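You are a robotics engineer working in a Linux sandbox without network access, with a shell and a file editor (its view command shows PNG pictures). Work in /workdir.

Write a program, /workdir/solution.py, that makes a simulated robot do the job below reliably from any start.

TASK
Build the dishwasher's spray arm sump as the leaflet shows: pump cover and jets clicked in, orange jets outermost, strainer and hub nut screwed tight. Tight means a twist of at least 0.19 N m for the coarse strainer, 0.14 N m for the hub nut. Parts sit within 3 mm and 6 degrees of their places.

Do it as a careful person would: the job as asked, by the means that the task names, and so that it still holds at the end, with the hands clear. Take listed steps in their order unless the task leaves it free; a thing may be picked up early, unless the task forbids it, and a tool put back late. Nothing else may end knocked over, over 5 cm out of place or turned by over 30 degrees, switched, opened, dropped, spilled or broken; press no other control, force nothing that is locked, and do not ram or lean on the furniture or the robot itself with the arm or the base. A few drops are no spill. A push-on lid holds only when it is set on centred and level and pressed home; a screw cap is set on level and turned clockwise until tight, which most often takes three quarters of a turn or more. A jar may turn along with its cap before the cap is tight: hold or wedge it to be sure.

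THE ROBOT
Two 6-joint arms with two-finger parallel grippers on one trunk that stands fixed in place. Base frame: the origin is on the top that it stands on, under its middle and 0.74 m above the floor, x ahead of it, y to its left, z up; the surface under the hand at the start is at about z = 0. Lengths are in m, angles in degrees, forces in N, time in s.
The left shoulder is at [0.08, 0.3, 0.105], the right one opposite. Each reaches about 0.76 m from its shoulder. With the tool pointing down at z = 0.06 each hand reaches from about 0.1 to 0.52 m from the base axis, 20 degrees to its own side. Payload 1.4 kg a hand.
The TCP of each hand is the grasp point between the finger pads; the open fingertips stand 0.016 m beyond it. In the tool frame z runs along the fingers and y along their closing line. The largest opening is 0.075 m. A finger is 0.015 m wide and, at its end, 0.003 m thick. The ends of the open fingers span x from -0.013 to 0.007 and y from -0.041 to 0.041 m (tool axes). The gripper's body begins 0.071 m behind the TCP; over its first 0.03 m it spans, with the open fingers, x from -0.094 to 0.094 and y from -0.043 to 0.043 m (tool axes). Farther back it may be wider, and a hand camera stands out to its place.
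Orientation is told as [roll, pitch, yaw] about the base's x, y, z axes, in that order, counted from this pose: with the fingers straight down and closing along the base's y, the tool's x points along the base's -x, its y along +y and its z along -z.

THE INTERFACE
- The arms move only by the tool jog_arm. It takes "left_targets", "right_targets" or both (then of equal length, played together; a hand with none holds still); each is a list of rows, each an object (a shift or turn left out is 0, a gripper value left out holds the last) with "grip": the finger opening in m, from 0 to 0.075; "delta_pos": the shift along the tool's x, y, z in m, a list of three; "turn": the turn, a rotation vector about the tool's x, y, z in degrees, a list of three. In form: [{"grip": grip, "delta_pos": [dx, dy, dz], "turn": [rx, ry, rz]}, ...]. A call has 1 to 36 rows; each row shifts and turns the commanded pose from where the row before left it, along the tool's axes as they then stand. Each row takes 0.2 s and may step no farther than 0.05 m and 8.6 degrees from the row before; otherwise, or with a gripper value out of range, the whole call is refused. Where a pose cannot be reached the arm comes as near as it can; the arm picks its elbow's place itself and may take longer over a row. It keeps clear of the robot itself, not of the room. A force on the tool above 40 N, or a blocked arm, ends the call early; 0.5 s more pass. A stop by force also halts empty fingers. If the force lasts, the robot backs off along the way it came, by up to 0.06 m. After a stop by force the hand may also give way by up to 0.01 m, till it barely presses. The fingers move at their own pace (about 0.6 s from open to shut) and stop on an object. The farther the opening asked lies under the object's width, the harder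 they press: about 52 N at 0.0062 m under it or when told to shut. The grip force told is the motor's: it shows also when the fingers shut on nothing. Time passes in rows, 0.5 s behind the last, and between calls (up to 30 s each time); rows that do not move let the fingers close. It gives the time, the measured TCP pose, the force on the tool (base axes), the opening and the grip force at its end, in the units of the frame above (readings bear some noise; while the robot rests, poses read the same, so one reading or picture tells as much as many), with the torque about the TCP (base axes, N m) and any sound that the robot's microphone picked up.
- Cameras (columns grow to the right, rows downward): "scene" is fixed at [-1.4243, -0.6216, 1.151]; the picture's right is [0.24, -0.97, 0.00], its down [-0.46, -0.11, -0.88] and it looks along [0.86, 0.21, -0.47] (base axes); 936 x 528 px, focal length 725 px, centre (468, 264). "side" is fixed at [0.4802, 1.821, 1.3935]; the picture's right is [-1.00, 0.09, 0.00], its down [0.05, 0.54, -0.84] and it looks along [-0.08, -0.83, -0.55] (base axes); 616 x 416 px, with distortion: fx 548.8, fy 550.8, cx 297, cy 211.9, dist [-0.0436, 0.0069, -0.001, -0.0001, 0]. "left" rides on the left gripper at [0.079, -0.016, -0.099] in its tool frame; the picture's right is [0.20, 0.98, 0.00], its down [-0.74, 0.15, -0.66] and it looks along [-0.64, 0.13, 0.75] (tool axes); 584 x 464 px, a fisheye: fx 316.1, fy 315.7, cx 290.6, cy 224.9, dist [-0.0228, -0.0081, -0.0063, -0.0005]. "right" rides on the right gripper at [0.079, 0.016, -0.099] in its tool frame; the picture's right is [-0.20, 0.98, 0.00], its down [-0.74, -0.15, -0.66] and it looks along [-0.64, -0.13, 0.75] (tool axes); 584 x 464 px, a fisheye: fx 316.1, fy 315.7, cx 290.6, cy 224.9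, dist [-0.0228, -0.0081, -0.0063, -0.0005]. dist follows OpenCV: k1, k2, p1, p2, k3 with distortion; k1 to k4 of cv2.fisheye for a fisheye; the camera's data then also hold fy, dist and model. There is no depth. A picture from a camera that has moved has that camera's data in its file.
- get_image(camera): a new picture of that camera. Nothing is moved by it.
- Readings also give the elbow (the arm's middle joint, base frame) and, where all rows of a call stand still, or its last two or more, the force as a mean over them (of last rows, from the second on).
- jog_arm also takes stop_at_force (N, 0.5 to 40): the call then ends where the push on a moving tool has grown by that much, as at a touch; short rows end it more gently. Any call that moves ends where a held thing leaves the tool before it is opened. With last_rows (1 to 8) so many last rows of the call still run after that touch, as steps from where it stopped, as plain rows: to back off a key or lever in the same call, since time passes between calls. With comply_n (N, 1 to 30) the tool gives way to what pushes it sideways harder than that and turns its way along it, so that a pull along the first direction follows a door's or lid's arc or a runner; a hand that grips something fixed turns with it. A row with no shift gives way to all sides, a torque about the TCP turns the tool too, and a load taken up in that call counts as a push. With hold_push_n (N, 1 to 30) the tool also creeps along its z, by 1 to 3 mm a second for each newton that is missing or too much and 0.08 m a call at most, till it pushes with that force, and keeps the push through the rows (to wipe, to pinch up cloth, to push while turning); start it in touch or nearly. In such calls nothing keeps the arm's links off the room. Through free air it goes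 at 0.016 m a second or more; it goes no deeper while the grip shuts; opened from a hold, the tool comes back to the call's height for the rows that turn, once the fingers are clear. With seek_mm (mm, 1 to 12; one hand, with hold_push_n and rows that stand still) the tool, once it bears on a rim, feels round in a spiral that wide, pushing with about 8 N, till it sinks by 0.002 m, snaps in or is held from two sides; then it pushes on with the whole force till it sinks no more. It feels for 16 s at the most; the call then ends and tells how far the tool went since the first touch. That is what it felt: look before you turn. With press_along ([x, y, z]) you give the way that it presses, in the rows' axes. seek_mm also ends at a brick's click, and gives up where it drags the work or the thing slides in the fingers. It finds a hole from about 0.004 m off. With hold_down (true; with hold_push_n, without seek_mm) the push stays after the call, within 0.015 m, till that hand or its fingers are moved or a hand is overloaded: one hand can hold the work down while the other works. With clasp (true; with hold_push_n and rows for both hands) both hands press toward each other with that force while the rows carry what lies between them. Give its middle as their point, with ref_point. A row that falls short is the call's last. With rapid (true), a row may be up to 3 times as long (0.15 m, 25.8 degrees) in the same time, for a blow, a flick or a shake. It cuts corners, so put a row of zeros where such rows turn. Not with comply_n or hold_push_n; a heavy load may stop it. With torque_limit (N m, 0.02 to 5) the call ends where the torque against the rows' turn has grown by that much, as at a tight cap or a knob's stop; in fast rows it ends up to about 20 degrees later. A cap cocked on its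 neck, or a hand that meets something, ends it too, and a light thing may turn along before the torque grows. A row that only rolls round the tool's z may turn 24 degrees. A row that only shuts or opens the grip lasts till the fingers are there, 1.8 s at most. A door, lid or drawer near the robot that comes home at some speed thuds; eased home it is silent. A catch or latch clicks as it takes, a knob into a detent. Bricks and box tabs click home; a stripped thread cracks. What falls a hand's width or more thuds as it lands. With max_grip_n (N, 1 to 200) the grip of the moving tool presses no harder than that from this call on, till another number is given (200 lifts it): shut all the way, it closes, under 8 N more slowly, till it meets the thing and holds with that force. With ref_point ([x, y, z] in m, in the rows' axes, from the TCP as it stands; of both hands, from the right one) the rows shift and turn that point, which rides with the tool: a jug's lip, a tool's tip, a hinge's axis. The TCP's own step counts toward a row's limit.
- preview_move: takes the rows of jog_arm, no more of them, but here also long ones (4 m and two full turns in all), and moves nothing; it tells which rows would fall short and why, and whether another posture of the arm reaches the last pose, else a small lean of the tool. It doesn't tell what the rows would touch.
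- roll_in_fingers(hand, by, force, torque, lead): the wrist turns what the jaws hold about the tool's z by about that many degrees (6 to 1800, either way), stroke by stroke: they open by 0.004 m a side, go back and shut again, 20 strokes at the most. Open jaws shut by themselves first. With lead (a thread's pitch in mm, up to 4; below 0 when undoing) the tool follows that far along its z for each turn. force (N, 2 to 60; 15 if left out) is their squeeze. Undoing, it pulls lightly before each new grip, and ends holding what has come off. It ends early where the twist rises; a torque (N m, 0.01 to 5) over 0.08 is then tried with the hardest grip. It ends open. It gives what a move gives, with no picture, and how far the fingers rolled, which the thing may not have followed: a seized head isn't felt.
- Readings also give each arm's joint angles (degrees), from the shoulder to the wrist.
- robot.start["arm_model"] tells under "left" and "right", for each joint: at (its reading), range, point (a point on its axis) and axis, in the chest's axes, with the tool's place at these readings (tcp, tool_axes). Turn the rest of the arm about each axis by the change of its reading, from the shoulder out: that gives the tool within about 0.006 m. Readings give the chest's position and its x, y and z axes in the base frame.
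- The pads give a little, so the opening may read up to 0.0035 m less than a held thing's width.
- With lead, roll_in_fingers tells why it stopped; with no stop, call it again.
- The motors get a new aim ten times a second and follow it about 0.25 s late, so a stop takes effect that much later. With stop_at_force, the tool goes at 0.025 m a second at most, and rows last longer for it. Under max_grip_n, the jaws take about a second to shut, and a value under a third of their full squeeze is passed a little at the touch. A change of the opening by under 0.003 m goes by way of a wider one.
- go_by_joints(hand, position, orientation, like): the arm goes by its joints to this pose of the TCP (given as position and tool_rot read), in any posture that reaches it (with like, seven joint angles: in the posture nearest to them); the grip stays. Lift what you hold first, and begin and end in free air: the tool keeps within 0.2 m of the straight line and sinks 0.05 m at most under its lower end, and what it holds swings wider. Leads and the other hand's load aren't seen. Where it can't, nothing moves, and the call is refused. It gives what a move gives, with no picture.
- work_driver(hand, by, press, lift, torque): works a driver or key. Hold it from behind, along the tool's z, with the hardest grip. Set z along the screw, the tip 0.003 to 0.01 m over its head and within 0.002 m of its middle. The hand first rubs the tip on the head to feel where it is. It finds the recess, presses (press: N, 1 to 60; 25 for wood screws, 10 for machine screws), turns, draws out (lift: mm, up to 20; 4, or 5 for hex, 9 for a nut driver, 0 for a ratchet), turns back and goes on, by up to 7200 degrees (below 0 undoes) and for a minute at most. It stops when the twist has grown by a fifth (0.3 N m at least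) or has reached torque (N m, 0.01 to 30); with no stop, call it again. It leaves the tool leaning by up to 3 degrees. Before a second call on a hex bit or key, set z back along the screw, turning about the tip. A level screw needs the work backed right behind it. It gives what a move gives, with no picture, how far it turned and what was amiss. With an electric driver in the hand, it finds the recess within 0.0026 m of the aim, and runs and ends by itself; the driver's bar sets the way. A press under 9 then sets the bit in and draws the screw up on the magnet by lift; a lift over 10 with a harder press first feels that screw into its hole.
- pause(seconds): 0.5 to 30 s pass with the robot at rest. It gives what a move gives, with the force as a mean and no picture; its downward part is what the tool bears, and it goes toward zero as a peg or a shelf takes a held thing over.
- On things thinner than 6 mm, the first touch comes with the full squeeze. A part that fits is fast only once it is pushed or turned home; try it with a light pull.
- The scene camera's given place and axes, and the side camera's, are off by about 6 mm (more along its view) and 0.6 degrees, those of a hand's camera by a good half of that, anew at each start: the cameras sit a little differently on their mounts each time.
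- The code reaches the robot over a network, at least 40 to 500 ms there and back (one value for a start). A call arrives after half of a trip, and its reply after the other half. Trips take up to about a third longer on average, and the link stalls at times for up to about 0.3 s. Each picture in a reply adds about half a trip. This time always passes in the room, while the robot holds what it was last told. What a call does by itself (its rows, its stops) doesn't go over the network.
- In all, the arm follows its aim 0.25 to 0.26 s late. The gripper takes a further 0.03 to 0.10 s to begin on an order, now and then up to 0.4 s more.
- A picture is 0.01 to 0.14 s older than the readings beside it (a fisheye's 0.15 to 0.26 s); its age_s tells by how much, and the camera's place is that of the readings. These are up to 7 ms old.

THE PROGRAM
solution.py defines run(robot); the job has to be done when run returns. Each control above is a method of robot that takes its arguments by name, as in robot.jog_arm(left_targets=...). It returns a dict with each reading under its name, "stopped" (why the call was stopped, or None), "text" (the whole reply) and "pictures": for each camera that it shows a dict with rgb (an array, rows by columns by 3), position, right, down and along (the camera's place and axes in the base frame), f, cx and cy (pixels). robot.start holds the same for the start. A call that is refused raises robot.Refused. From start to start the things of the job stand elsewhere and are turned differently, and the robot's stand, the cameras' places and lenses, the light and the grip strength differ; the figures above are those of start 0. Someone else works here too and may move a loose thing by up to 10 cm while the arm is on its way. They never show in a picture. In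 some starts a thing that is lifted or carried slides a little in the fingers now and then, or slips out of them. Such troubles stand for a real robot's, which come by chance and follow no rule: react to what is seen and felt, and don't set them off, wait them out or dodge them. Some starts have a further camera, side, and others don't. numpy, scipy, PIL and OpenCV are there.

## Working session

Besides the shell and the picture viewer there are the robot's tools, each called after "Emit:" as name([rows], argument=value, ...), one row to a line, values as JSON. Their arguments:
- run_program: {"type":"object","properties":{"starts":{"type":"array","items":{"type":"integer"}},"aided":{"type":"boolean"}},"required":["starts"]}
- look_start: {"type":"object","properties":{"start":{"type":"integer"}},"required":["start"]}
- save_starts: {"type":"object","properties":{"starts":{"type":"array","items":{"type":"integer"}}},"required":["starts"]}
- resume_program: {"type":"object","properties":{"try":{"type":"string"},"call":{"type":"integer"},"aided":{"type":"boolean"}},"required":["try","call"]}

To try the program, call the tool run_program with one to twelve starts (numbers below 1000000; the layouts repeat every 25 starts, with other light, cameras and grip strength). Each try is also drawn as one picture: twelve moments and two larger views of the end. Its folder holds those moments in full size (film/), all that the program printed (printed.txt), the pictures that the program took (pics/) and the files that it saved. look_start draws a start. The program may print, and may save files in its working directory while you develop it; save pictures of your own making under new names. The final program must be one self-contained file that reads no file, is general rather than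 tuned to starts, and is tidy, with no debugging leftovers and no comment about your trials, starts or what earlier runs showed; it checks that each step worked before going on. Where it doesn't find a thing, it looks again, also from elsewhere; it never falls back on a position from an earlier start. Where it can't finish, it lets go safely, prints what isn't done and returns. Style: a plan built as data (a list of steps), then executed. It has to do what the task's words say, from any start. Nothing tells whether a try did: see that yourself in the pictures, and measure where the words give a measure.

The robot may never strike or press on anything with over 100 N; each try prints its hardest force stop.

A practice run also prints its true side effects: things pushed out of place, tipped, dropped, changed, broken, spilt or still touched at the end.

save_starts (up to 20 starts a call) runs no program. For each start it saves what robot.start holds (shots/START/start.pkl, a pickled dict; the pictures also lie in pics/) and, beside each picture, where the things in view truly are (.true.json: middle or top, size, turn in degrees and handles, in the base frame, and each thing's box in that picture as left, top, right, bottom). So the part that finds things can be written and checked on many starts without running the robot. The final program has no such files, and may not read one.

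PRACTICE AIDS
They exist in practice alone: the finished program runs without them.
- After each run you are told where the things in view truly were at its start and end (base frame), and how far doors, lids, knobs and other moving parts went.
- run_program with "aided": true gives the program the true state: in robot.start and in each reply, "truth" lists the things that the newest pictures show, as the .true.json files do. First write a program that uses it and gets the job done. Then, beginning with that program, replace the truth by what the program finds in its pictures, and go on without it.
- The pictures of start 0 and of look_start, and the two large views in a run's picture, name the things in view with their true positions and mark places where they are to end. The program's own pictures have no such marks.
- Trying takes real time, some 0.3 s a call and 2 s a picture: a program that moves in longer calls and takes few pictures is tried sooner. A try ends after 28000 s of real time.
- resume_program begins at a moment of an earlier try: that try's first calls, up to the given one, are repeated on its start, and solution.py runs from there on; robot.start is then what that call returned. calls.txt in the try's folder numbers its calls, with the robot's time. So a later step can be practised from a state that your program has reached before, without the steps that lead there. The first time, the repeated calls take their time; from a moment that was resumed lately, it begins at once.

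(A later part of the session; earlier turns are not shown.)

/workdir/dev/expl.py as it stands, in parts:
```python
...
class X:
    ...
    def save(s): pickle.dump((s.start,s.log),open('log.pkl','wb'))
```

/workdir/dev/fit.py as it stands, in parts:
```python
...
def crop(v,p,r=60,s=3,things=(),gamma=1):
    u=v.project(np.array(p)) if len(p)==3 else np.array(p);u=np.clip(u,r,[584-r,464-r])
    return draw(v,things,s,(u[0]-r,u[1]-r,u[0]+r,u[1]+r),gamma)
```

Emit:
run_program(starts=[200,201,202,203,205,206,207,211,212,214,216,222])

```text
start 200: the program ran to its end; ended at 1361 s after 711 calls; force stops 0; side effects: none; picture: runs/023_start200/film.png
truly, at the start (base frame, m): pump impeller middle [0.449, -0.573, 0.012], turned -71.0 degrees; check valve middle [0.323, -0.5, 0.035], turned -90.0 degrees; steel screen middle [0.373, 0.195, 0.039], turned 0.0 degrees; fine filter middle [0.481, -0.36, 0.049], turned -90.0 degrees; thrust washer middle [0.263, -0.498, 0.028], turned -90.0 degrees; new spray arm middle [0.178, -0.159, 0.008], turned 92.0 degrees; pump cover middle [0.391, -0.345, 0.032], turned -90.0 degrees; coarse strainer middle [0.452, -0.438, 0.049], turned 76.0 degrees; hub nut middle [0.282, -0.263, 0.029], turned 88.0 degrees; drive jet middle [0.265, -0.403, 0.033], turned -90.0 degrees; wash jet middle [0.323, -0.355, 0.033], turned -90.0 degrees; wash jet middle [0.323, -0.451, 0.033], turned -90.0 degrees; wash jet middle [0.265, -0.355, 0.033], turned -90.0 degrees; wash jet middle [0.265, -0.451, 0.033], turned -90.0 degrees; drive jet middle [0.323, -0.403, 0.033], turned -90.0 degrees; steel brush cup middle [0.253, -0.61, 0.043], turned 0.0 degrees
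truly, at the end (base frame, m): steel screen middle [0.43, -0.161, 0.081], turned -90.0 degrees; fine filter middle [0.42, -0.086, 0.057], turned -80.0 degrees; new spray arm middle [0.463, -0.16, 0.124], turned 91.0 degrees; pump cover middle [0.436, -0.227, 0.043], turned -90.0 degrees; coarse strainer middle [0.421, -0.085, 0.079], turned 166.0 degrees; hub nut middle [0.463, -0.159, 0.144], turned 160.0 degrees; drive jet middle [0.465, -0.292, 0.135], turned 7.0 degrees; wash jet middle [0.461, -0.068, 0.136], turned -1.0 degrees; wash jet middle [0.462, -0.108, 0.136], turned -153.0 degrees; wash jet middle [0.465, -0.252, 0.135], turned -59.0 degrees; wash jet middle [0.464, -0.212, 0.135], turned 32.0 degrees; drive jet middle [0.46, -0.028, 0.136], turned 10.0 degrees; dishwasher sump middle [0.431, -0.159, 0.083], turned -90.0 degrees; small soap bottle middle [0.338, -0.615, 0.059], turned -90.0 degrees; sump board middle [0.373, -0.14, 0.017], turned -90.0 degrees; steel brush cup middle [0.253, -0.61, 0.043], turned 0.0 degrees
The sump is built.

start 201: the program ran to its end; ended at 1493 s after 902 calls; force stops 0; side effects: none; picture: runs/023_start201/film.png
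truly, at the start (base frame, m): pump impeller middle [0.432, -0.427, 0.03], turned 22.0 degrees; check valve middle [0.323, -0.5, 0.035], turned -90.0 degrees; steel screen middle [0.373, 0.195, 0.039], turned 0.0 degrees; fine filter middle [0.481, -0.36, 0.049], turned -90.0 degrees; thrust washer middle [0.263, -0.498, 0.028], turned -90.0 degrees; new spray arm middle [0.273, -0.17, 0.026], turned -90.0 degrees; pump cover middle [0.188, -0.217, 0.014], turned 115.0 degrees; coarse strainer middle [0.492, -0.608, 0.026], turned 156.0 degrees; hub nut middle [0.165, -0.515, 0.011], turned 80.0 degrees; drive jet middle [0.265, -0.403, 0.033], turned -90.0 degrees; wash jet middle [0.323, -0.355, 0.033], turned -90.0 degrees; wash jet middle [0.323, -0.451, 0.033], turned -90.0 degrees; wash jet middle [0.265, -0.355, 0.033], turned -90.0 degrees; wash jet middle [0.265, -0.451, 0.033], turned -90.0 degrees; drive jet middle [0.323, -0.403, 0.033], turned -90.0 degrees; steel brush cup middle [0.253, -0.61, 0.043], turned 0.0 degrees
truly, at the end (base frame, m): pump impeller middle [0.436, -0.228, 0.038], turned 52.0 degrees; steel screen middle [0.431, -0.159, 0.081], turned -90.0 degrees; fine filter middle [0.421, -0.085, 0.057], turned -45.0 degrees; new spray arm middle [0.463, -0.161, 0.124], turned -91.0 degrees; pump cover middle [0.436, -0.228, 0.043], turned 23.0 degrees; coarse strainer middle [0.421, -0.086, 0.079], turned 173.0 degrees; hub nut middle [0.463, -0.16, 0.144], turned -14.0 degrees; drive jet middle [0.464, -0.029, 0.136], turned -30.0 degrees; wash jet middle [0.462, -0.253, 0.135], turned -137.0 degrees; wash jet middle [0.463, -0.109, 0.136], turned 32.0 degrees; wash jet middle [0.464, -0.069, 0.136], turned -2.0 degrees; wash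 jet middle [0.462, -0.213, 0.135], turned 18.0 degrees; drive jet middle [0.461, -0.293, 0.135], turned -10.0 degrees; small soap bottle middle [0.338, -0.615, 0.059], turned -90.0 degrees; dishwasher sump middle [0.431, -0.16, 0.083], turned -90.0 degrees; steel brush cup middle [0.253, -0.61, 0.043], turned 0.0 degrees
The sump is built.

start 202: the program ran to its end; ended at 1458 s after 741 calls; force stops 0; side effects: none; picture: runs/023_start202/film.png
truly, at the start (base frame, m): pump impeller middle [0.414, -0.58, 0.012], turned 160.0 degrees; check valve middle [0.323, -0.5, 0.035], turned -90.0 degrees; steel screen middle [0.373, 0.195, 0.039], turned 0.0 degrees; fine filter middle [0.481, -0.36, 0.049], turned -90.0 degrees; thrust washer middle [0.263, -0.498, 0.028], turned -90.0 degrees; new spray arm middle [0.179, -0.204, 0.008], turned 81.0 degrees; pump cover middle [0.404, -0.507, 0.032], turned -101.0 degrees; coarse strainer middle [0.401, -0.424, 0.049], turned -111.0 degrees; hub nut middle [0.204, -0.529, 0.011], turned 79.0 degrees; drive jet middle [0.265, -0.403, 0.033], turned -90.0 degrees; wash jet middle [0.323, -0.355, 0.033], turned -90.0 degrees; wash jet middle [0.323, -0.451, 0.033], turned -90.0 degrees; wash jet middle [0.265, -0.355, 0.033], turned -90.0 degrees; wash jet middle [0.265, -0.451, 0.033], turned -90.0 degrees; drive jet middle [0.323, -0.403, 0.033], turned -90.0 degrees; steel brush cup middle [0.253, -0.61, 0.043], turned 0.0 degrees
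truly, at the end (base frame, m): steel screen middle [0.433, -0.159, 0.081], turned -90.0 degrees; fine filter middle [0.421, -0.086, 0.057], turned -79.0 degrees; new spray arm middle [0.464, -0.16, 0.124], turned 90.0 degrees; coarse strainer middle [0.421, -0.086, 0.079], turned -15.0 degrees; hub nut middle [0.463, -0.16, 0.144], turned -102.0 degrees; wash jet middle [0.464, -0.252, 0.135], turned 17.0 degrees; wash jet middle [0.464, -0.212, 0.135], turned -144.0 degrees; wash jet middle [0.464, -0.108, 0.136], turned 35.0 degrees; drive jet middle [0.464, -0.292, 0.135], turned 5.0 degrees; small soap bottle middle [0.338, -0.615, 0.059], turned -90.0 degrees; dishwasher sump middle [0.431, -0.16, 0.083], turned -90.0 degrees; steel brush cup middle [0.253, -0.61, 0.043], turned 0.0 degrees; sump board middle [0.373, -0.14, 0.017], turned -90.0 degrees; dish towel middle [0.512, 0.315, 0.02], its own corners [[0.38, 0.371, 0.002], [0.47, 0.332, 0.001], [0.645, 0.288, 0.002], [0.507, 0.222, 0.0]], 22% lying open; spray arm sump leaflet middle [0.641, -0.111, 0.133], turned -90.0 degrees; bamboo caddy middle [0.64, -0.565, 0.02], turned 0.0 degrees
The sump is built.

start 203: the program ran to its end; ended at 1284 s after 751 calls; force stops 0; side effects: none; picture: runs/023_start203/film.png
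truly, at the start (base frame, m): pump impeller middle [0.179, -0.459, 0.012], turned -124.0 degrees; check valve middle [0.323, -0.5, 0.035], turned -90.0 degrees; steel screen middle [0.373, 0.195, 0.039], turned 0.0 degrees; fine filter middle [0.481, -0.36, 0.049], turned -90.0 degrees; thrust washer middle [0.263, -0.498, 0.028], turned -90.0 degrees; new spray arm middle [0.216, -0.111, 0.025], turned -125.0 degrees; pump cover middle [0.401, -0.398, 0.032], turned -175.0 degrees; coarse strainer middle [0.189, -0.328, 0.031], turned -159.0 degrees; hub nut middle [0.445, -0.503, 0.029], turned -153.0 degrees; drive jet middle [0.265, -0.403, 0.033], turned -90.0 degrees; wash jet middle [0.323, -0.355, 0.033], turned -90.0 degrees; wash jet middle [0.323, -0.451, 0.033], turned -90.0 degrees; wash jet middle [0.265, -0.355, 0.033], turned -90.0 degrees; wash jet middle [0.265, -0.451, 0.033], turned -90.0 degrees; drive jet middle [0.323, -0.403, 0.033], turned -90.0 degrees; steel brush cup middle [0.253, -0.61, 0.043], turned 0.0 degrees
truly, at the end (base frame, m): pump impeller middle [0.435, -0.227, 0.038], turned -92.0 degrees; steel screen middle [0.43, -0.16, 0.081], turned -90.0 degrees; fine filter middle [0.419, -0.084, 0.057], turned -89.0 degrees; new spray arm middle [0.463, -0.16, 0.124], turned -90.0 degrees; pump cover middle [0.435, -0.227, 0.043], turned -160.0 degrees; coarse strainer middle [0.42, -0.085, 0.079], turned 58.0 degrees; hub nut middle [0.462, -0.159, 0.144], turned -30.0 degrees; drive jet middle [0.463, -0.028, 0.136], turned 1.0 degrees; wash jet middle [0.463, -0.068, 0.136], turned -102.0 degrees; wash jet middle [0.463, -0.108, 0.136], turned 35.0 degrees; wash jet middle [0.462, -0.252, 0.135], turned -41.0 degrees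; wash jet middle [0.462, -0.212, 0.135], turned 31.0 degrees; drive jet middle [0.462, -0.292, 0.135], turned 4.0 degrees; small soap bottle middle [0.338, -0.615, 0.059], turned -90.0 degrees; steel brush cup middle [0.253, -0.61, 0.043], turned 0.0 degrees; dishwasher sump middle [0.43, -0.159, 0.083], turned -90.0 degrees
The sump is built.

start 205: the program ran to its end; ended at 1578 s after 939 calls; force stops 0; side effects: none; picture: runs/023_start205/film.png
truly, at the start (base frame, m): pump impeller middle [0.464, -0.564, 0.012], turned -113.0 degrees; check valve middle [0.323, -0.5, 0.035], turned -90.0 degrees; steel screen middle [0.373, 0.195, 0.039], turned 0.0 degrees; fine filter middle [0.481, -0.36, 0.049], turned -90.0 degrees; thrust washer middle [0.263, -0.498, 0.028], turned -90.0 degrees; new spray arm middle [0.292, -0.158, 0.026], turned 86.0 degrees; pump cover middle [0.194, -0.16, 0.014], turned 83.0 degrees; coarse strainer middle [0.436, -0.464, 0.049], turned -24.0 degrees; hub nut middle [0.176, -0.467, 0.011], turned 16.0 degrees; drive jet middle [0.265, -0.403, 0.033], turned -90.0 degrees; wash jet middle [0.323, -0.355, 0.033], turned -90.0 degrees; wash jet middle [0.323, -0.451, 0.033], turned -90.0 degrees; wash jet middle [0.265, -0.355, 0.033], turned -90.0 degrees; wash jet middle [0.265, -0.451, 0.033], turned -90.0 degrees; drive jet middle [0.323, -0.403, 0.033], turned -90.0 degrees; steel brush cup middle [0.253, -0.61, 0.043], turned 0.0 degrees
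truly, at the end (base frame, m): steel screen middle [0.43, -0.161, 0.081], turned -90.0 degrees; fine filter middle [0.421, -0.086, 0.057], turned -83.0 degrees; new spray arm middle [0.463, -0.16, 0.124], turned 89.0 degrees; coarse strainer middle [0.421, -0.086, 0.079], turned 74.0 degrees; hub nut middle [0.463, -0.16, 0.144], turned 41.0 degrees; drive jet middle [0.465, -0.028, 0.136], turned -29.0 degrees; wash jet middle [0.462, -0.252, 0.135], turned -93.0 degrees; wash jet middle [0.463, -0.212, 0.135], turned 9.0 degrees; wash jet middle [0.464, -0.068, 0.136], turned -31.0 degrees; wash jet middle [0.464, -0.108, 0.136], turned 7.0 degrees; drive jet middle [0.462, -0.292, 0.135], turned 0.0 degrees; dishwasher sump middle [0.431, -0.16, 0.083], turned -90.0 degrees; small soap bottle middle [0.338, -0.615, 0.059], turned -90.0 degrees; sump board middle [0.373, -0.14, 0.017], turned -90.0 degrees; steel brush cup middle [0.253, -0.61, 0.043], turned 0.0 degrees; dish towel middle [0.512, 0.315, 0.021], its own corners [[0.38, 0.371, 0.002], [0.47, 0.332, 0.001], [0.645, 0.288, 0.002], [0.507, 0.222, 0.0]], 22% lying open
insert the thrust washer: the thrust washer has turned in the fingers
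screw the hub nut: the hub nut is not where it was
The sump is built.

start 206: the program ran to its end; ended at 1328 s after 836 calls; force stops 0; side effects: none; picture: runs/023_start206/film.png
truly, at the start (base frame, m): pump impeller middle [0.293, -0.183, 0.03], turned -91.0 degrees; check valve middle [0.323, -0.5, 0.035], turned -90.0 degrees; steel screen middle [0.373, 0.195, 0.039], turned 0.0 degrees; fine filter middle [0.481, -0.36, 0.049], turned -90.0 degrees; thrust washer middle [0.263, -0.498, 0.028], turned -90.0 degrees; new spray arm middle [0.185, -0.247, 0.008], turned -87.0 degrees; pump cover middle [0.3, -0.272, 0.032], turned -103.0 degrees; coarse strainer middle [0.472, -0.498, 0.049], turned -36.0 degrees; hub nut middle [0.178, -0.535, 0.011], turned 27.0 degrees; drive jet middle [0.265, -0.403, 0.033], turned -90.0 degrees; wash jet middle [0.323, -0.355, 0.033], turned -90.0 degrees; wash jet middle [0.323, -0.451, 0.033], turned -90.0 degrees; wash jet middle [0.265, -0.355, 0.033], turned -90.0 degrees; wash jet middle [0.265, -0.451, 0.033], turned -90.0 degrees; drive jet middle [0.323, -0.403, 0.033], turned -90.0 degrees; steel brush cup middle [0.253, -0.61, 0.043], turned 0.0 degrees
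truly, at the end (base frame, m): pump impeller middle [0.435, -0.229, 0.038], turned 99.0 degrees; check valve middle [0.39, -0.164, 0.045], turned 111.0 degrees; steel screen middle [0.43, -0.16, 0.081], turned -90.0 degrees; fine filter middle [0.421, -0.088, 0.058], turned -64.0 degrees; thrust washer middle [0.463, -0.161, 0.115], turned 150.0 degrees; new spray arm middle [0.463, -0.161, 0.125], turned -89.0 degrees; pump cover middle [0.435, -0.229, 0.043], turned 175.0 degrees; coarse strainer middle [0.421, -0.087, 0.079], turned 46.0 degrees; hub nut middle [0.463, -0.161, 0.144], turned 93.0 degrees; drive jet middle [0.466, -0.293, 0.135], turned -42.0 degrees; wash jet middle [0.465, -0.253, 0.136], turned -2.0 degrees; wash jet middle [0.462, -0.109, 0.136], turned -2.0 degrees; wash jet middle [0.464, -0.213, 0.136], turned -65.0 degrees; wash jet middle [0.461, -0.069, 0.136], turned 13.0 degrees; drive jet middle [0.46, -0.029, 0.136], turned 44.0 degrees; small soap bottle middle [0.338, -0.615, 0.059], turned -90.0 degrees
insert the impeller: the impeller is not where it was
The sump is built.

start 207: the program ran to its end; ended at 1302 s after 814 calls; force stops 0; side effects: none; picture: runs/023_start207/film.png
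truly, at the start (base frame, m): pump impeller middle [0.404, -0.334, 0.03], turned 122.0 degrees; check valve middle [0.323, -0.5, 0.035], turned -90.0 degrees; steel screen middle [0.373, 0.195, 0.039], turned 0.0 degrees; fine filter middle [0.481, -0.36, 0.049], turned -90.0 degrees; thrust washer middle [0.263, -0.498, 0.028], turned -90.0 degrees; new spray arm middle [0.241, -0.166, 0.026], turned -94.0 degrees; pump cover middle [0.441, -0.578, 0.014], turned 7.0 degrees; coarse strainer middle [0.478, -0.46, 0.049], turned -90.0 degrees; hub nut middle [0.205, -0.38, 0.011], turned 154.0 degrees; drive jet middle [0.265, -0.403, 0.033], turned -90.0 degrees; wash jet middle [0.323, -0.355, 0.033], turned -90.0 degrees; wash jet middle [0.323, -0.451, 0.033], turned -90.0 degrees; wash jet middle [0.265, -0.355, 0.033], turned -90.0 degrees; wash jet middle [0.265, -0.451, 0.033], turned -90.0 degrees; drive jet middle [0.323, -0.403, 0.033], turned -90.0 degrees; steel brush cup middle [0.253, -0.61, 0.043], turned 0.0 degrees
truly, at the end (base frame, m): steel screen middle [0.43, -0.161, 0.081], turned -90.0 degrees; fine filter middle [0.42, -0.086, 0.057], turned -56.0 degrees; new spray arm middle [0.463, -0.16, 0.124], turned -89.0 degrees; coarse strainer middle [0.42, -0.086, 0.079], turned -12.0 degrees; hub nut middle [0.462, -0.16, 0.144], turned -133.0 degrees; drive jet middle [0.46, -0.028, 0.136], turned 22.0 degrees; wash jet middle [0.462, -0.108, 0.135], turned 19.0 degrees; wash jet middle [0.464, -0.212, 0.135], turned -60.0 degrees; wash jet middle [0.461, -0.068, 0.136], turned -42.0 degrees; wash jet middle [0.464, -0.252, 0.135], turned 1.0 degrees; drive jet middle [0.465, -0.292, 0.135], turned -42.0 degrees; dishwasher sump middle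 [0.43, -0.16, 0.083], turned -90.0 degrees; small soap bottle middle [0.338, -0.615, 0.059], turned -90.0 degrees; steel brush cup middle [0.253, -0.61, 0.043], turned 0.0 degrees; sump board middle [0.373, -0.14, 0.017], turned -90.0 degrees; dish towel middle [0.512, 0.315, 0.021], its own corners [[0.379, 0.371, 0.003], [0.47, 0.332, 0.001], [0.645, 0.288, 0.002], [0.507, 0.222, 0.0]], 22% lying open
The sump is built.

start 211: the program ran to its end; ended at 1308 s after 754 calls; force stops 0; side effects: none; picture: runs/023_start211/film.png
truly, at the start (base frame, m): pump impeller middle [0.19, -0.384, 0.012], turned -113.0 degrees; check valve middle [0.323, -0.5, 0.035], turned -90.0 degrees; steel screen middle [0.373, 0.195, 0.039], turned 0.0 degrees; fine filter middle [0.481, -0.36, 0.049], turned -90.0 degrees; thrust washer middle [0.263, -0.498, 0.028], turned -90.0 degrees; new spray arm middle [0.185, -0.157, 0.008], turned 88.0 degrees; pump cover middle [0.296, -0.168, 0.032], turned 168.0 degrees; coarse strainer middle [0.475, -0.551, 0.031], turned -49.0 degrees; hub nut middle [0.388, -0.514, 0.029], turned 171.0 degrees; drive jet middle [0.265, -0.403, 0.033], turned -90.0 degrees; wash jet middle [0.323, -0.355, 0.033], turned -90.0 degrees; wash jet middle [0.323, -0.451, 0.033], turned -90.0 degrees; wash jet middle [0.265, -0.355, 0.033], turned -90.0 degrees; wash jet middle [0.265, -0.451, 0.033], turned -90.0 degrees; drive jet middle [0.323, -0.403, 0.033], turned -90.0 degrees; steel brush cup middle [0.253, -0.61, 0.043], turned 0.0 degrees
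truly, at the end (base frame, m): steel screen middle [0.429, -0.159, 0.081], turned -90.0 degrees; fine filter middle [0.419, -0.086, 0.058], turned -1.0 degrees; new spray arm middle [0.462, -0.16, 0.125], turned 91.0 degrees; coarse strainer middle [0.42, -0.085, 0.08], turned 58.0 degrees; hub nut middle [0.462, -0.16, 0.144], turned -25.0 degrees; drive jet middle [0.465, -0.292, 0.135], turned -60.0 degrees; wash jet middle [0.461, -0.108, 0.136], turned -10.0 degrees; wash jet middle [0.463, -0.212, 0.136], turned -99.0 degrees; wash jet middle [0.464, -0.252, 0.136], turned -47.0 degrees; dishwasher sump middle [0.43, -0.159, 0.083], turned -90.0 degrees; small soap bottle middle [0.338, -0.615, 0.059], turned -90.0 degrees; sump board middle [0.373, -0.14, 0.018], turned -90.0 degrees; steel brush cup middle [0.253, -0.61, 0.043], turned 0.0 degrees; dish towel middle [0.512, 0.315, 0.021], its own corners [[0.38, 0.371, 0.003], [0.47, 0.332, 0.001], [0.645, 0.288, 0.002], [0.507, 0.222, 0.0]], 22% lying open; spray arm sump leaflet middle [0.643, -0.125, 0.133], turned -90.0 degrees; bamboo caddy middle [0.64, -0.565, 0.02], turned 0.0 degrees
The sump is built.

start 212: the program ran to its end; ended at 1420 s after 800 calls; force stops 0; side effects: none; picture: runs/023_start212/film.png
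truly, at the start (base frame, m): pump impeller middle [0.382, -0.551, 0.012], turned -2.0 degrees; check valve middle [0.323, -0.5, 0.035], turned -90.0 degrees; steel screen middle [0.373, 0.195, 0.039], turned 0.0 degrees; fine filter middle [0.481, -0.36, 0.049], turned -90.0 degrees; thrust washer middle [0.263, -0.498, 0.028], turned -90.0 degrees; new spray arm middle [0.176, -0.18, 0.008], turned 84.0 degrees; pump cover middle [0.272, -0.195, 0.032], turned -90.0 degrees; coarse strainer middle [0.262, -0.284, 0.049], turned -163.0 degrees; hub nut middle [0.201, -0.447, 0.011], turned 42.0 degrees; drive jet middle [0.265, -0.403, 0.033], turned -90.0 degrees; wash jet middle [0.323, -0.355, 0.033], turned -90.0 degrees; wash jet middle [0.323, -0.451, 0.033], turned -90.0 degrees; wash jet middle [0.265, -0.355, 0.033], turned -90.0 degrees; wash jet middle [0.265, -0.451, 0.033], turned -90.0 degrees; drive jet middle [0.323, -0.403, 0.033], turned -90.0 degrees; steel brush cup middle [0.253, -0.61, 0.043], turned 0.0 degrees
truly, at the end (base frame, m): steel screen middle [0.429, -0.161, 0.081], turned -90.0 degrees; fine filter middle [0.421, -0.086, 0.057], turned -61.0 degrees; new spray arm middle [0.463, -0.159, 0.124], turned -90.0 degrees; coarse strainer middle [0.421, -0.086, 0.079], turned -19.0 degrees; hub nut middle [0.463, -0.16, 0.144], turned 16.0 degrees; drive jet middle [0.464, -0.291, 0.135], turned -11.0 degrees; wash jet middle [0.463, -0.211, 0.135], turned -105.0 degrees; wash jet middle [0.464, -0.251, 0.135], turned -8.0 degrees; wash jet middle [0.463, -0.107, 0.136], turned 22.0 degrees; small soap bottle middle [0.338, -0.615, 0.059], turned -90.0 degrees; dishwasher sump middle [0.431, -0.16, 0.083], turned -90.0 degrees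; steel brush cup middle [0.253, -0.61, 0.043], turned 0.0 degrees; sump board middle [0.373, -0.14, 0.017], turned -90.0 degrees; dish towel middle [0.511, 0.315, 0.021], its own corners [[0.38, 0.371, 0.002], [0.47, 0.332, 0.001], [0.645, 0.288, 0.002], [0.507, 0.222, 0.0]], 22% lying open; spray arm sump leaflet middle [0.636, -0.129, 0.133], turned -90.0 degrees; bamboo caddy middle [0.64, -0.565, 0.02], turned 0.0 degrees
screw the hub nut: the hub nut is not where it was
screw the hub nut: the arm was stopped: it would meet itself
screw the hub nut: the arm was stopped: it would meet itself
The sump is built.

start 214: the program ran to its end; ended at 1353 s after 765 calls; force stops 0; side effects: none; picture: runs/023_start214/film.png
truly, at the start (base frame, m): pump impeller middle [0.207, -0.459, 0.02], turned 107.0 degrees; check valve middle [0.323, -0.5, 0.035], turned -90.0 degrees; steel screen middle [0.373, 0.195, 0.039], turned 0.0 degrees; fine filter middle [0.481, -0.36, 0.049], turned -90.0 degrees; thrust washer middle [0.263, -0.498, 0.028], turned -90.0 degrees; new spray arm middle [0.196, -0.082, 0.022], turned 116.0 degrees; pump cover middle [0.391, -0.345, 0.032], turned -90.0 degrees; coarse strainer middle [0.454, -0.561, 0.031], turned 167.0 degrees; hub nut middle [0.432, -0.433, 0.029], turned 114.0 degrees; drive jet middle [0.265, -0.403, 0.033], turned -90.0 degrees; wash jet middle [0.323, -0.355, 0.033], turned -90.0 degrees; wash jet middle [0.323, -0.451, 0.033], turned -90.0 degrees; wash jet middle [0.265, -0.355, 0.033], turned -90.0 degrees; wash jet middle [0.265, -0.451, 0.033], turned -90.0 degrees; drive jet middle [0.323, -0.403, 0.033], turned -90.0 degrees; steel brush cup middle [0.253, -0.61, 0.043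], turned 0.0 degrees
truly, at the end (base frame, m): steel screen middle [0.43, -0.16, 0.081], turned -91.0 degrees; fine filter middle [0.421, -0.085, 0.057], turned -94.0 degrees; new spray arm middle [0.463, -0.161, 0.124], turned 89.0 degrees; pump cover middle [0.435, -0.228, 0.043], turned -92.0 degrees; coarse strainer middle [0.421, -0.086, 0.079], turned 150.0 degrees; hub nut middle [0.463, -0.16, 0.144], turned 177.0 degrees; drive jet middle [0.465, -0.029, 0.136], turned -19.0 degrees; wash jet middle [0.462, -0.253, 0.135], turned -118.0 degrees; wash jet middle [0.463, -0.213, 0.135], turned 37.0 degrees; wash jet middle [0.465, -0.069, 0.136], turned -55.0 degrees; wash jet middle [0.464, -0.109, 0.136], turned 15.0 degrees; drive jet middle [0.461, -0.293, 0.135], turned 13.0 degrees; small soap bottle middle [0.338, -0.615, 0.059], turned -90.0 degrees; dishwasher sump middle [0.431, -0.16, 0.083], turned -90.0 degrees; steel brush cup middle [0.253, -0.61, 0.043], turned 0.0 degrees; sump board middle [0.373, -0.14, 0.017], turned -90.0 degrees
The sump is built.

start 216: the program ran to its end; ended at 1667 s after 806 calls; force stops 0; side effects: none; picture: runs/023_start216/film.png
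truly, at the start (base frame, m): pump impeller middle [0.203, -0.239, 0.02], turned 132.0 degrees; check valve middle [0.323, -0.5, 0.035], turned -90.0 degrees; steel screen middle [0.373, 0.195, 0.039], turned 0.0 degrees; fine filter middle [0.481, -0.36, 0.049], turned -90.0 degrees; thrust washer middle [0.263, -0.498, 0.028], turned -90.0 degrees; new spray arm middle [0.273, -0.17, 0.026], turned -90.0 degrees; pump cover middle [0.389, -0.414, 0.032], turned 100.0 degrees; coarse strainer middle [0.49, -0.502, 0.049], turned -168.0 degrees; hub nut middle [0.204, -0.52, 0.011], turned -49.0 degrees; drive jet middle [0.265, -0.403, 0.033], turned -90.0 degrees; wash jet middle [0.323, -0.355, 0.033], turned -90.0 degrees; wash jet middle [0.323, -0.451, 0.033], turned -90.0 degrees; wash jet middle [0.265, -0.355, 0.033], turned -90.0 degrees; wash jet middle [0.265, -0.451, 0.033], turned -90.0 degrees; drive jet middle [0.323, -0.403, 0.033], turned -90.0 degrees; steel brush cup middle [0.253, -0.61, 0.043], turned 0.0 degrees
truly, at the end (base frame, m): pump impeller middle [0.436, -0.228, 0.038], turned -148.0 degrees; check valve middle [0.391, -0.162, 0.045], turned 124.0 degrees; steel screen middle [0.431, -0.16, 0.081], turned -90.0 degrees; fine filter middle [0.421, -0.085, 0.057], turned -85.0 degrees; thrust washer middle [0.463, -0.16, 0.114], turned -60.0 degrees; new spray arm middle [0.463, -0.161, 0.124], turned -89.0 degrees; pump cover middle [0.436, -0.228, 0.043], turned 73.0 degrees; coarse strainer middle [0.422, -0.086, 0.079], turned -118.0 degrees; hub nut middle [0.463, -0.16, 0.144], turned -6.0 degrees; drive jet middle [0.462, -0.029, 0.136], turned -29.0 degrees; wash jet middle [0.465, -0.253, 0.135], turned -76.0 degrees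; wash jet middle [0.463, -0.109, 0.136], turned 16.0 degrees; wash jet middle [0.462, -0.069, 0.136], turned 7.0 degrees; wash jet middle [0.464, -0.213, 0.135], turned 36.0 degrees; drive jet middle [0.465, -0.293, 0.135], turned 23.0 degrees; small soap bottle middle [0.338, -0.615, 0.059], turned -90.0 degrees
The sump is built.

start 222: the program ran to its end; ended at 1341 s after 805 calls; force stops 0; side effects: none; picture: runs/023_start222/film.png
truly, at the start (base frame, m): pump impeller middle [0.195, -0.506, 0.012], turned 164.0 degrees; check valve middle [0.323, -0.5, 0.035], turned -90.0 degrees; steel screen middle [0.373, 0.195, 0.039], turned 0.0 degrees; fine filter middle [0.481, -0.36, 0.049], turned -90.0 degrees; thrust washer middle [0.263, -0.498, 0.028], turned -90.0 degrees; new spray arm middle [0.204, -0.158, 0.022], turned 111.0 degrees; pump cover middle [0.196, -0.358, 0.023], turned 49.0 degrees; coarse strainer middle [0.454, -0.466, 0.049], turned -115.0 degrees; hub nut middle [0.416, -0.571, 0.011], turned 112.0 degrees; drive jet middle [0.265, -0.403, 0.033], turned -90.0 degrees; wash jet middle [0.323, -0.355, 0.033], turned -90.0 degrees; wash jet middle [0.323, -0.451, 0.033], turned -90.0 degrees; wash jet middle [0.265, -0.355, 0.033], turned -90.0 degrees; wash jet middle [0.265, -0.451, 0.033], turned -90.0 degrees; drive jet middle [0.323, -0.403, 0.033], turned -90.0 degrees; steel brush cup middle [0.253, -0.61, 0.043], turned 0.0 degrees
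truly, at the end (base frame, m): pump impeller middle [0.435, -0.228, 0.039], turned -168.0 degrees; steel screen middle [0.429, -0.159, 0.081], turned -90.0 degrees; fine filter middle [0.42, -0.087, 0.058], turned -44.0 degrees; new spray arm middle [0.463, -0.161, 0.125], turned 90.0 degrees; pump cover middle [0.435, -0.228, 0.043], turned -122.0 degrees; coarse strainer middle [0.421, -0.086, 0.08], turned -9.0 degrees; hub nut middle [0.463, -0.16, 0.144], turned -155.0 degrees; drive jet middle [0.463, -0.029, 0.136], turned -38.0 degrees; wash jet middle [0.462, -0.253, 0.136], turned -76.0 degrees; wash jet middle [0.463, -0.109, 0.136], turned -93.0 degrees; wash jet middle [0.463, -0.069, 0.136], turned 1.0 degrees; wash jet middle [0.462, -0.213, 0.136], turned 31.0 degrees; drive jet middle [0.462, -0.293, 0.135], turned -28.0 degrees; dishwasher sump middle [0.431, -0.16, 0.083], turned -90.0 degrees; small soap bottle middle [0.338, -0.615, 0.059], turned -90.0 degrees; sump board middle [0.373, -0.14, 0.018], turned -90.0 degrees
The sump is built.
```

```bash
cd /workdir; ls runs | tail -20; wc -l solution.py; md5sum solution.py; ls runs/023_start202 runs/023_start202/film
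```

```text
022_start185
022_start188
022_start190
022_start192
022_start193
022_start194
022_start195
022_start198
023_start200
023_start201
023_start202
023_start203
023_start205
023_start206
023_start207
023_start211
023_start212
023_start214
023_start216
023_start222
2292 solution.py
ff8b219f1595504a16dc6c1fa6e06705  solution.py
runs/023_start202:
calls.txt
film
film.png
pics
printed.txt
solution.py

runs/023_start202/film:
00_0s.png
01_61s.png
02_111s.png
03_156s.png
04_247s.png
05_343s.png
06_525s.png
07_727s.png
08_898s.png
09_1060s.png
10_1314s.png
11_1458s.png
```

View /workdir/runs/023_start202/film.png

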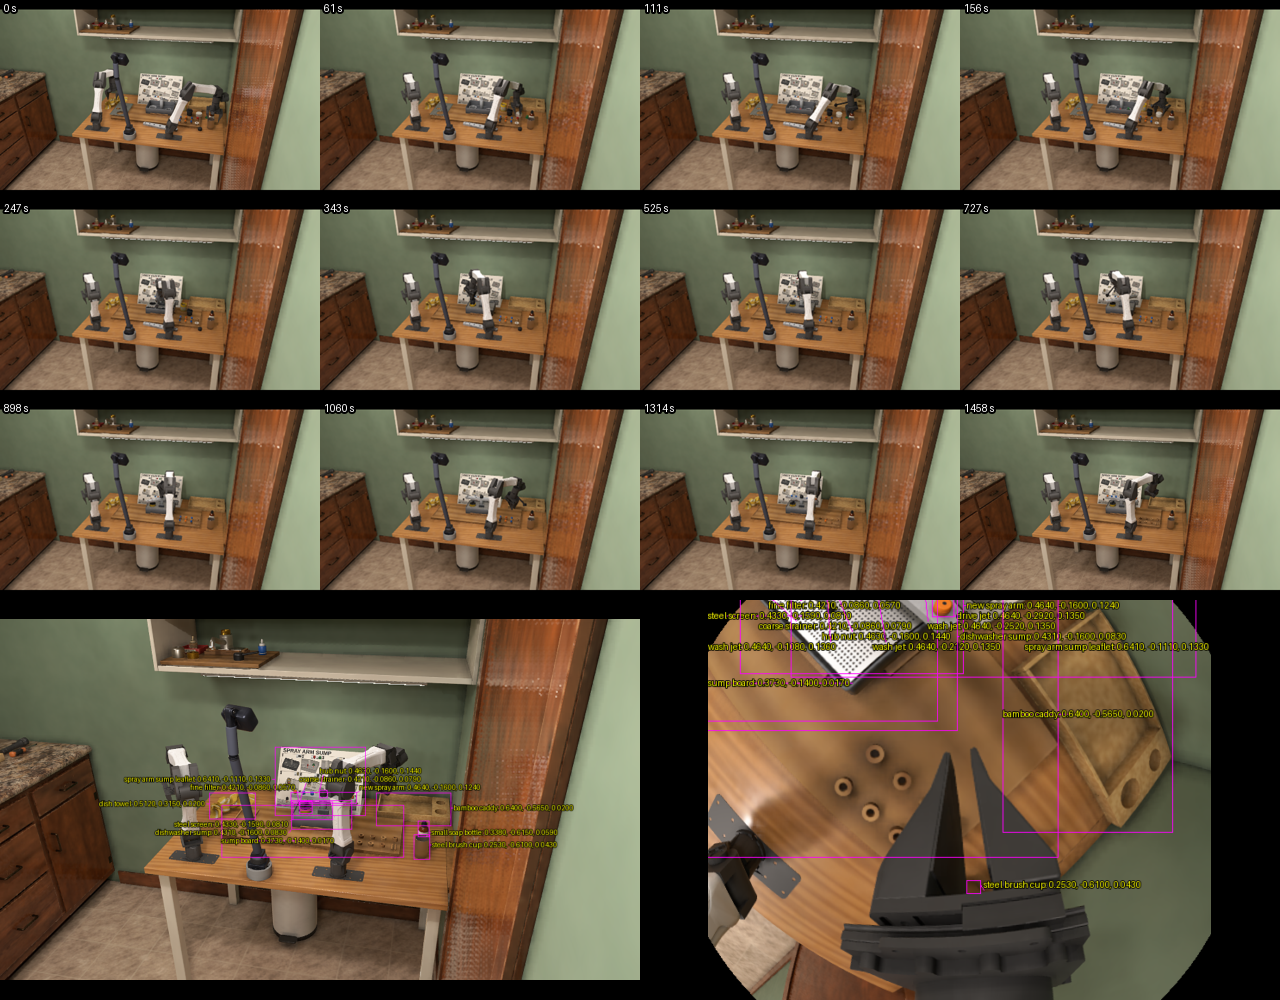

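```bash
cd /workdir; cat runs/023_start202/printed.txt; cat runs/023_start211/printed.txt; cat runs/023_start212/printed.txt; ls runs/023_start202/pics | tail
```

```text
The sump is built.
The sump is built.
screw the hub nut: the hub nut is not where it was
screw the hub nut: the arm was stopped: it would meet itself
screw the hub nut: the arm was stopped: it would meet itself
The sump is built.
786_right.json
786_right.png
788_right.json
788_right.png
793_right.json
793_right.png
795_right.json
795_right.png
800_right.json
800_right.png
```

```bash
cd /workdir; cat > /tmp/last.py <<'E'
import sys,glob
from PIL import Image
rows=[]
for s in sys.argv[1:]:
    f=sorted(glob.glob(f'runs/{s}/pics/*_right.png'),key=lambda p:int(p.split('/')[-1].split('_')[0]))[-3:]
    print(f)
    rows.append([Image.open(p).convert('RGB') for p in f])
W,H=rows[0][0].size
im=Image.new('RGB',(W*3,H*len(rows)))
for i,r in enumerate(rows):
    for j,p in enumerate(r): im.paste(p,(j*W,i*H))
im.save('/tmp/last.png')
E
python3 /tmp/last.py 023_start202 023_start211 023_start212
```

```text
['runs/023_start202/pics/793_right.png', 'runs/023_start202/pics/795_right.png', 'runs/023_start202/pics/800_right.png']
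['runs/023_start211/pics/785_right.png', 'runs/023_start211/pics/793_right.png', 'runs/023_start211/pics/809_right.png']
['runs/023_start212/pics/849_right.png', 'runs/023_start212/pics/853_right.png', 'runs/023_start212/pics/861_right.png']
```

View /tmp/last.png

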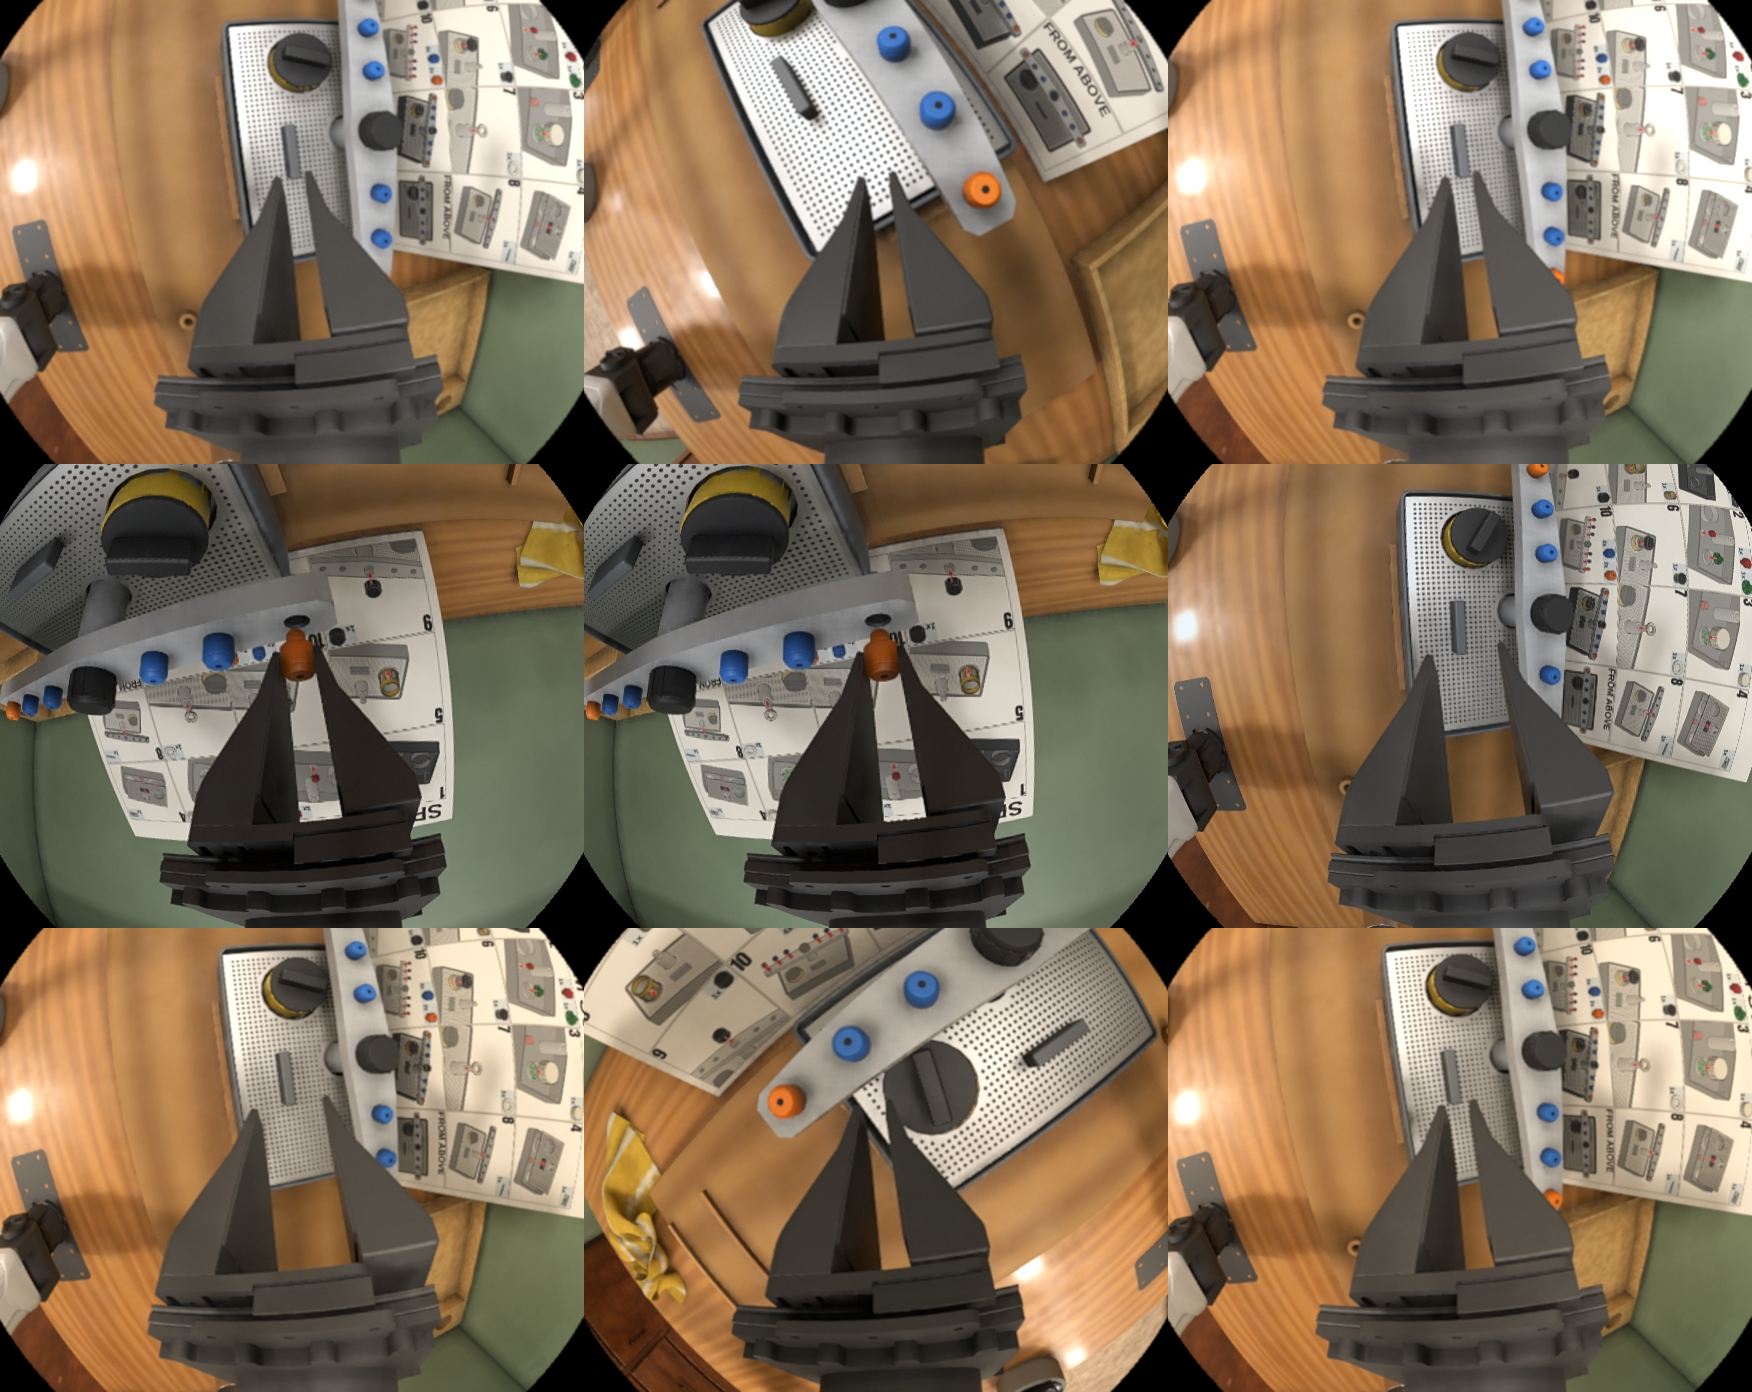

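```bash
cd /workdir; python3 - <<'E'
import glob
from PIL import Image
f=sorted(glob.glob('runs/023_start202/pics/*_right.png'),key=lambda p:int(p.split('/')[-1].split('_')[0]))[-7:-3]
print(f)
im=Image.new('RGB',(584*3,464*2))
for j,p in enumerate(f): im.paste(Image.open(p).convert('RGB'),((j%3)*584,(j//3)*464))
e=Image.open('runs/023_start202/film/11_1458s.png').convert('RGB'); print(e.size)
W,H=e.size
c=e.crop((int(W*.40),int(H*.33),int(W*.70),int(H*.65))).resize((4*int(W*.30),4*int(H*.32)),Image.LANCZOS)
c=c.resize((int(c.width*464/c.height),464))
im.paste(c,(584,464))
im.save('/tmp/last.png')
E
tail -30 runs/023_start202/calls.txt | cut -c1-200
```

```text
['runs/023_start202/pics/770_right.png', 'runs/023_start202/pics/774_right.png', 'runs/023_start202/pics/786_right.png', 'runs/023_start202/pics/788_right.png']
(640, 400)
712 1401.9 s jog_arm
713 1403.1 s jog_arm
714 1403.5 s get_image
715 1405.4 s jog_arm
716 1406.6 s jog_arm
717 1408.6 s jog_arm
718 1410.1 s jog_arm
719 1412.5 s jog_arm
720 1413.7 s jog_arm
721 1415.0 s jog_arm
722 1416.2 s jog_arm
723 1417.4 s jog_arm
724 1419.4 s jog_arm
725 1425.2 s jog_arm
726 1425.5 s get_image
727 1430.3 s jog_arm
728 1430.7 s get_image
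729 1433.0 s jog_arm
730 1435.2 s jog_arm
731 1436.8 s jog_arm
732 1439.7 s jog_arm
733 1440.0 s get_image
734 1444.6 s jog_arm
735 1444.9 s get_image
736 1447.1 s jog_arm
737 1449.3 s jog_arm
738 1450.9 s jog_arm
739 1453.6 s jog_arm
740 1453.9 s get_image
741 1457.7 s jog_arm
```

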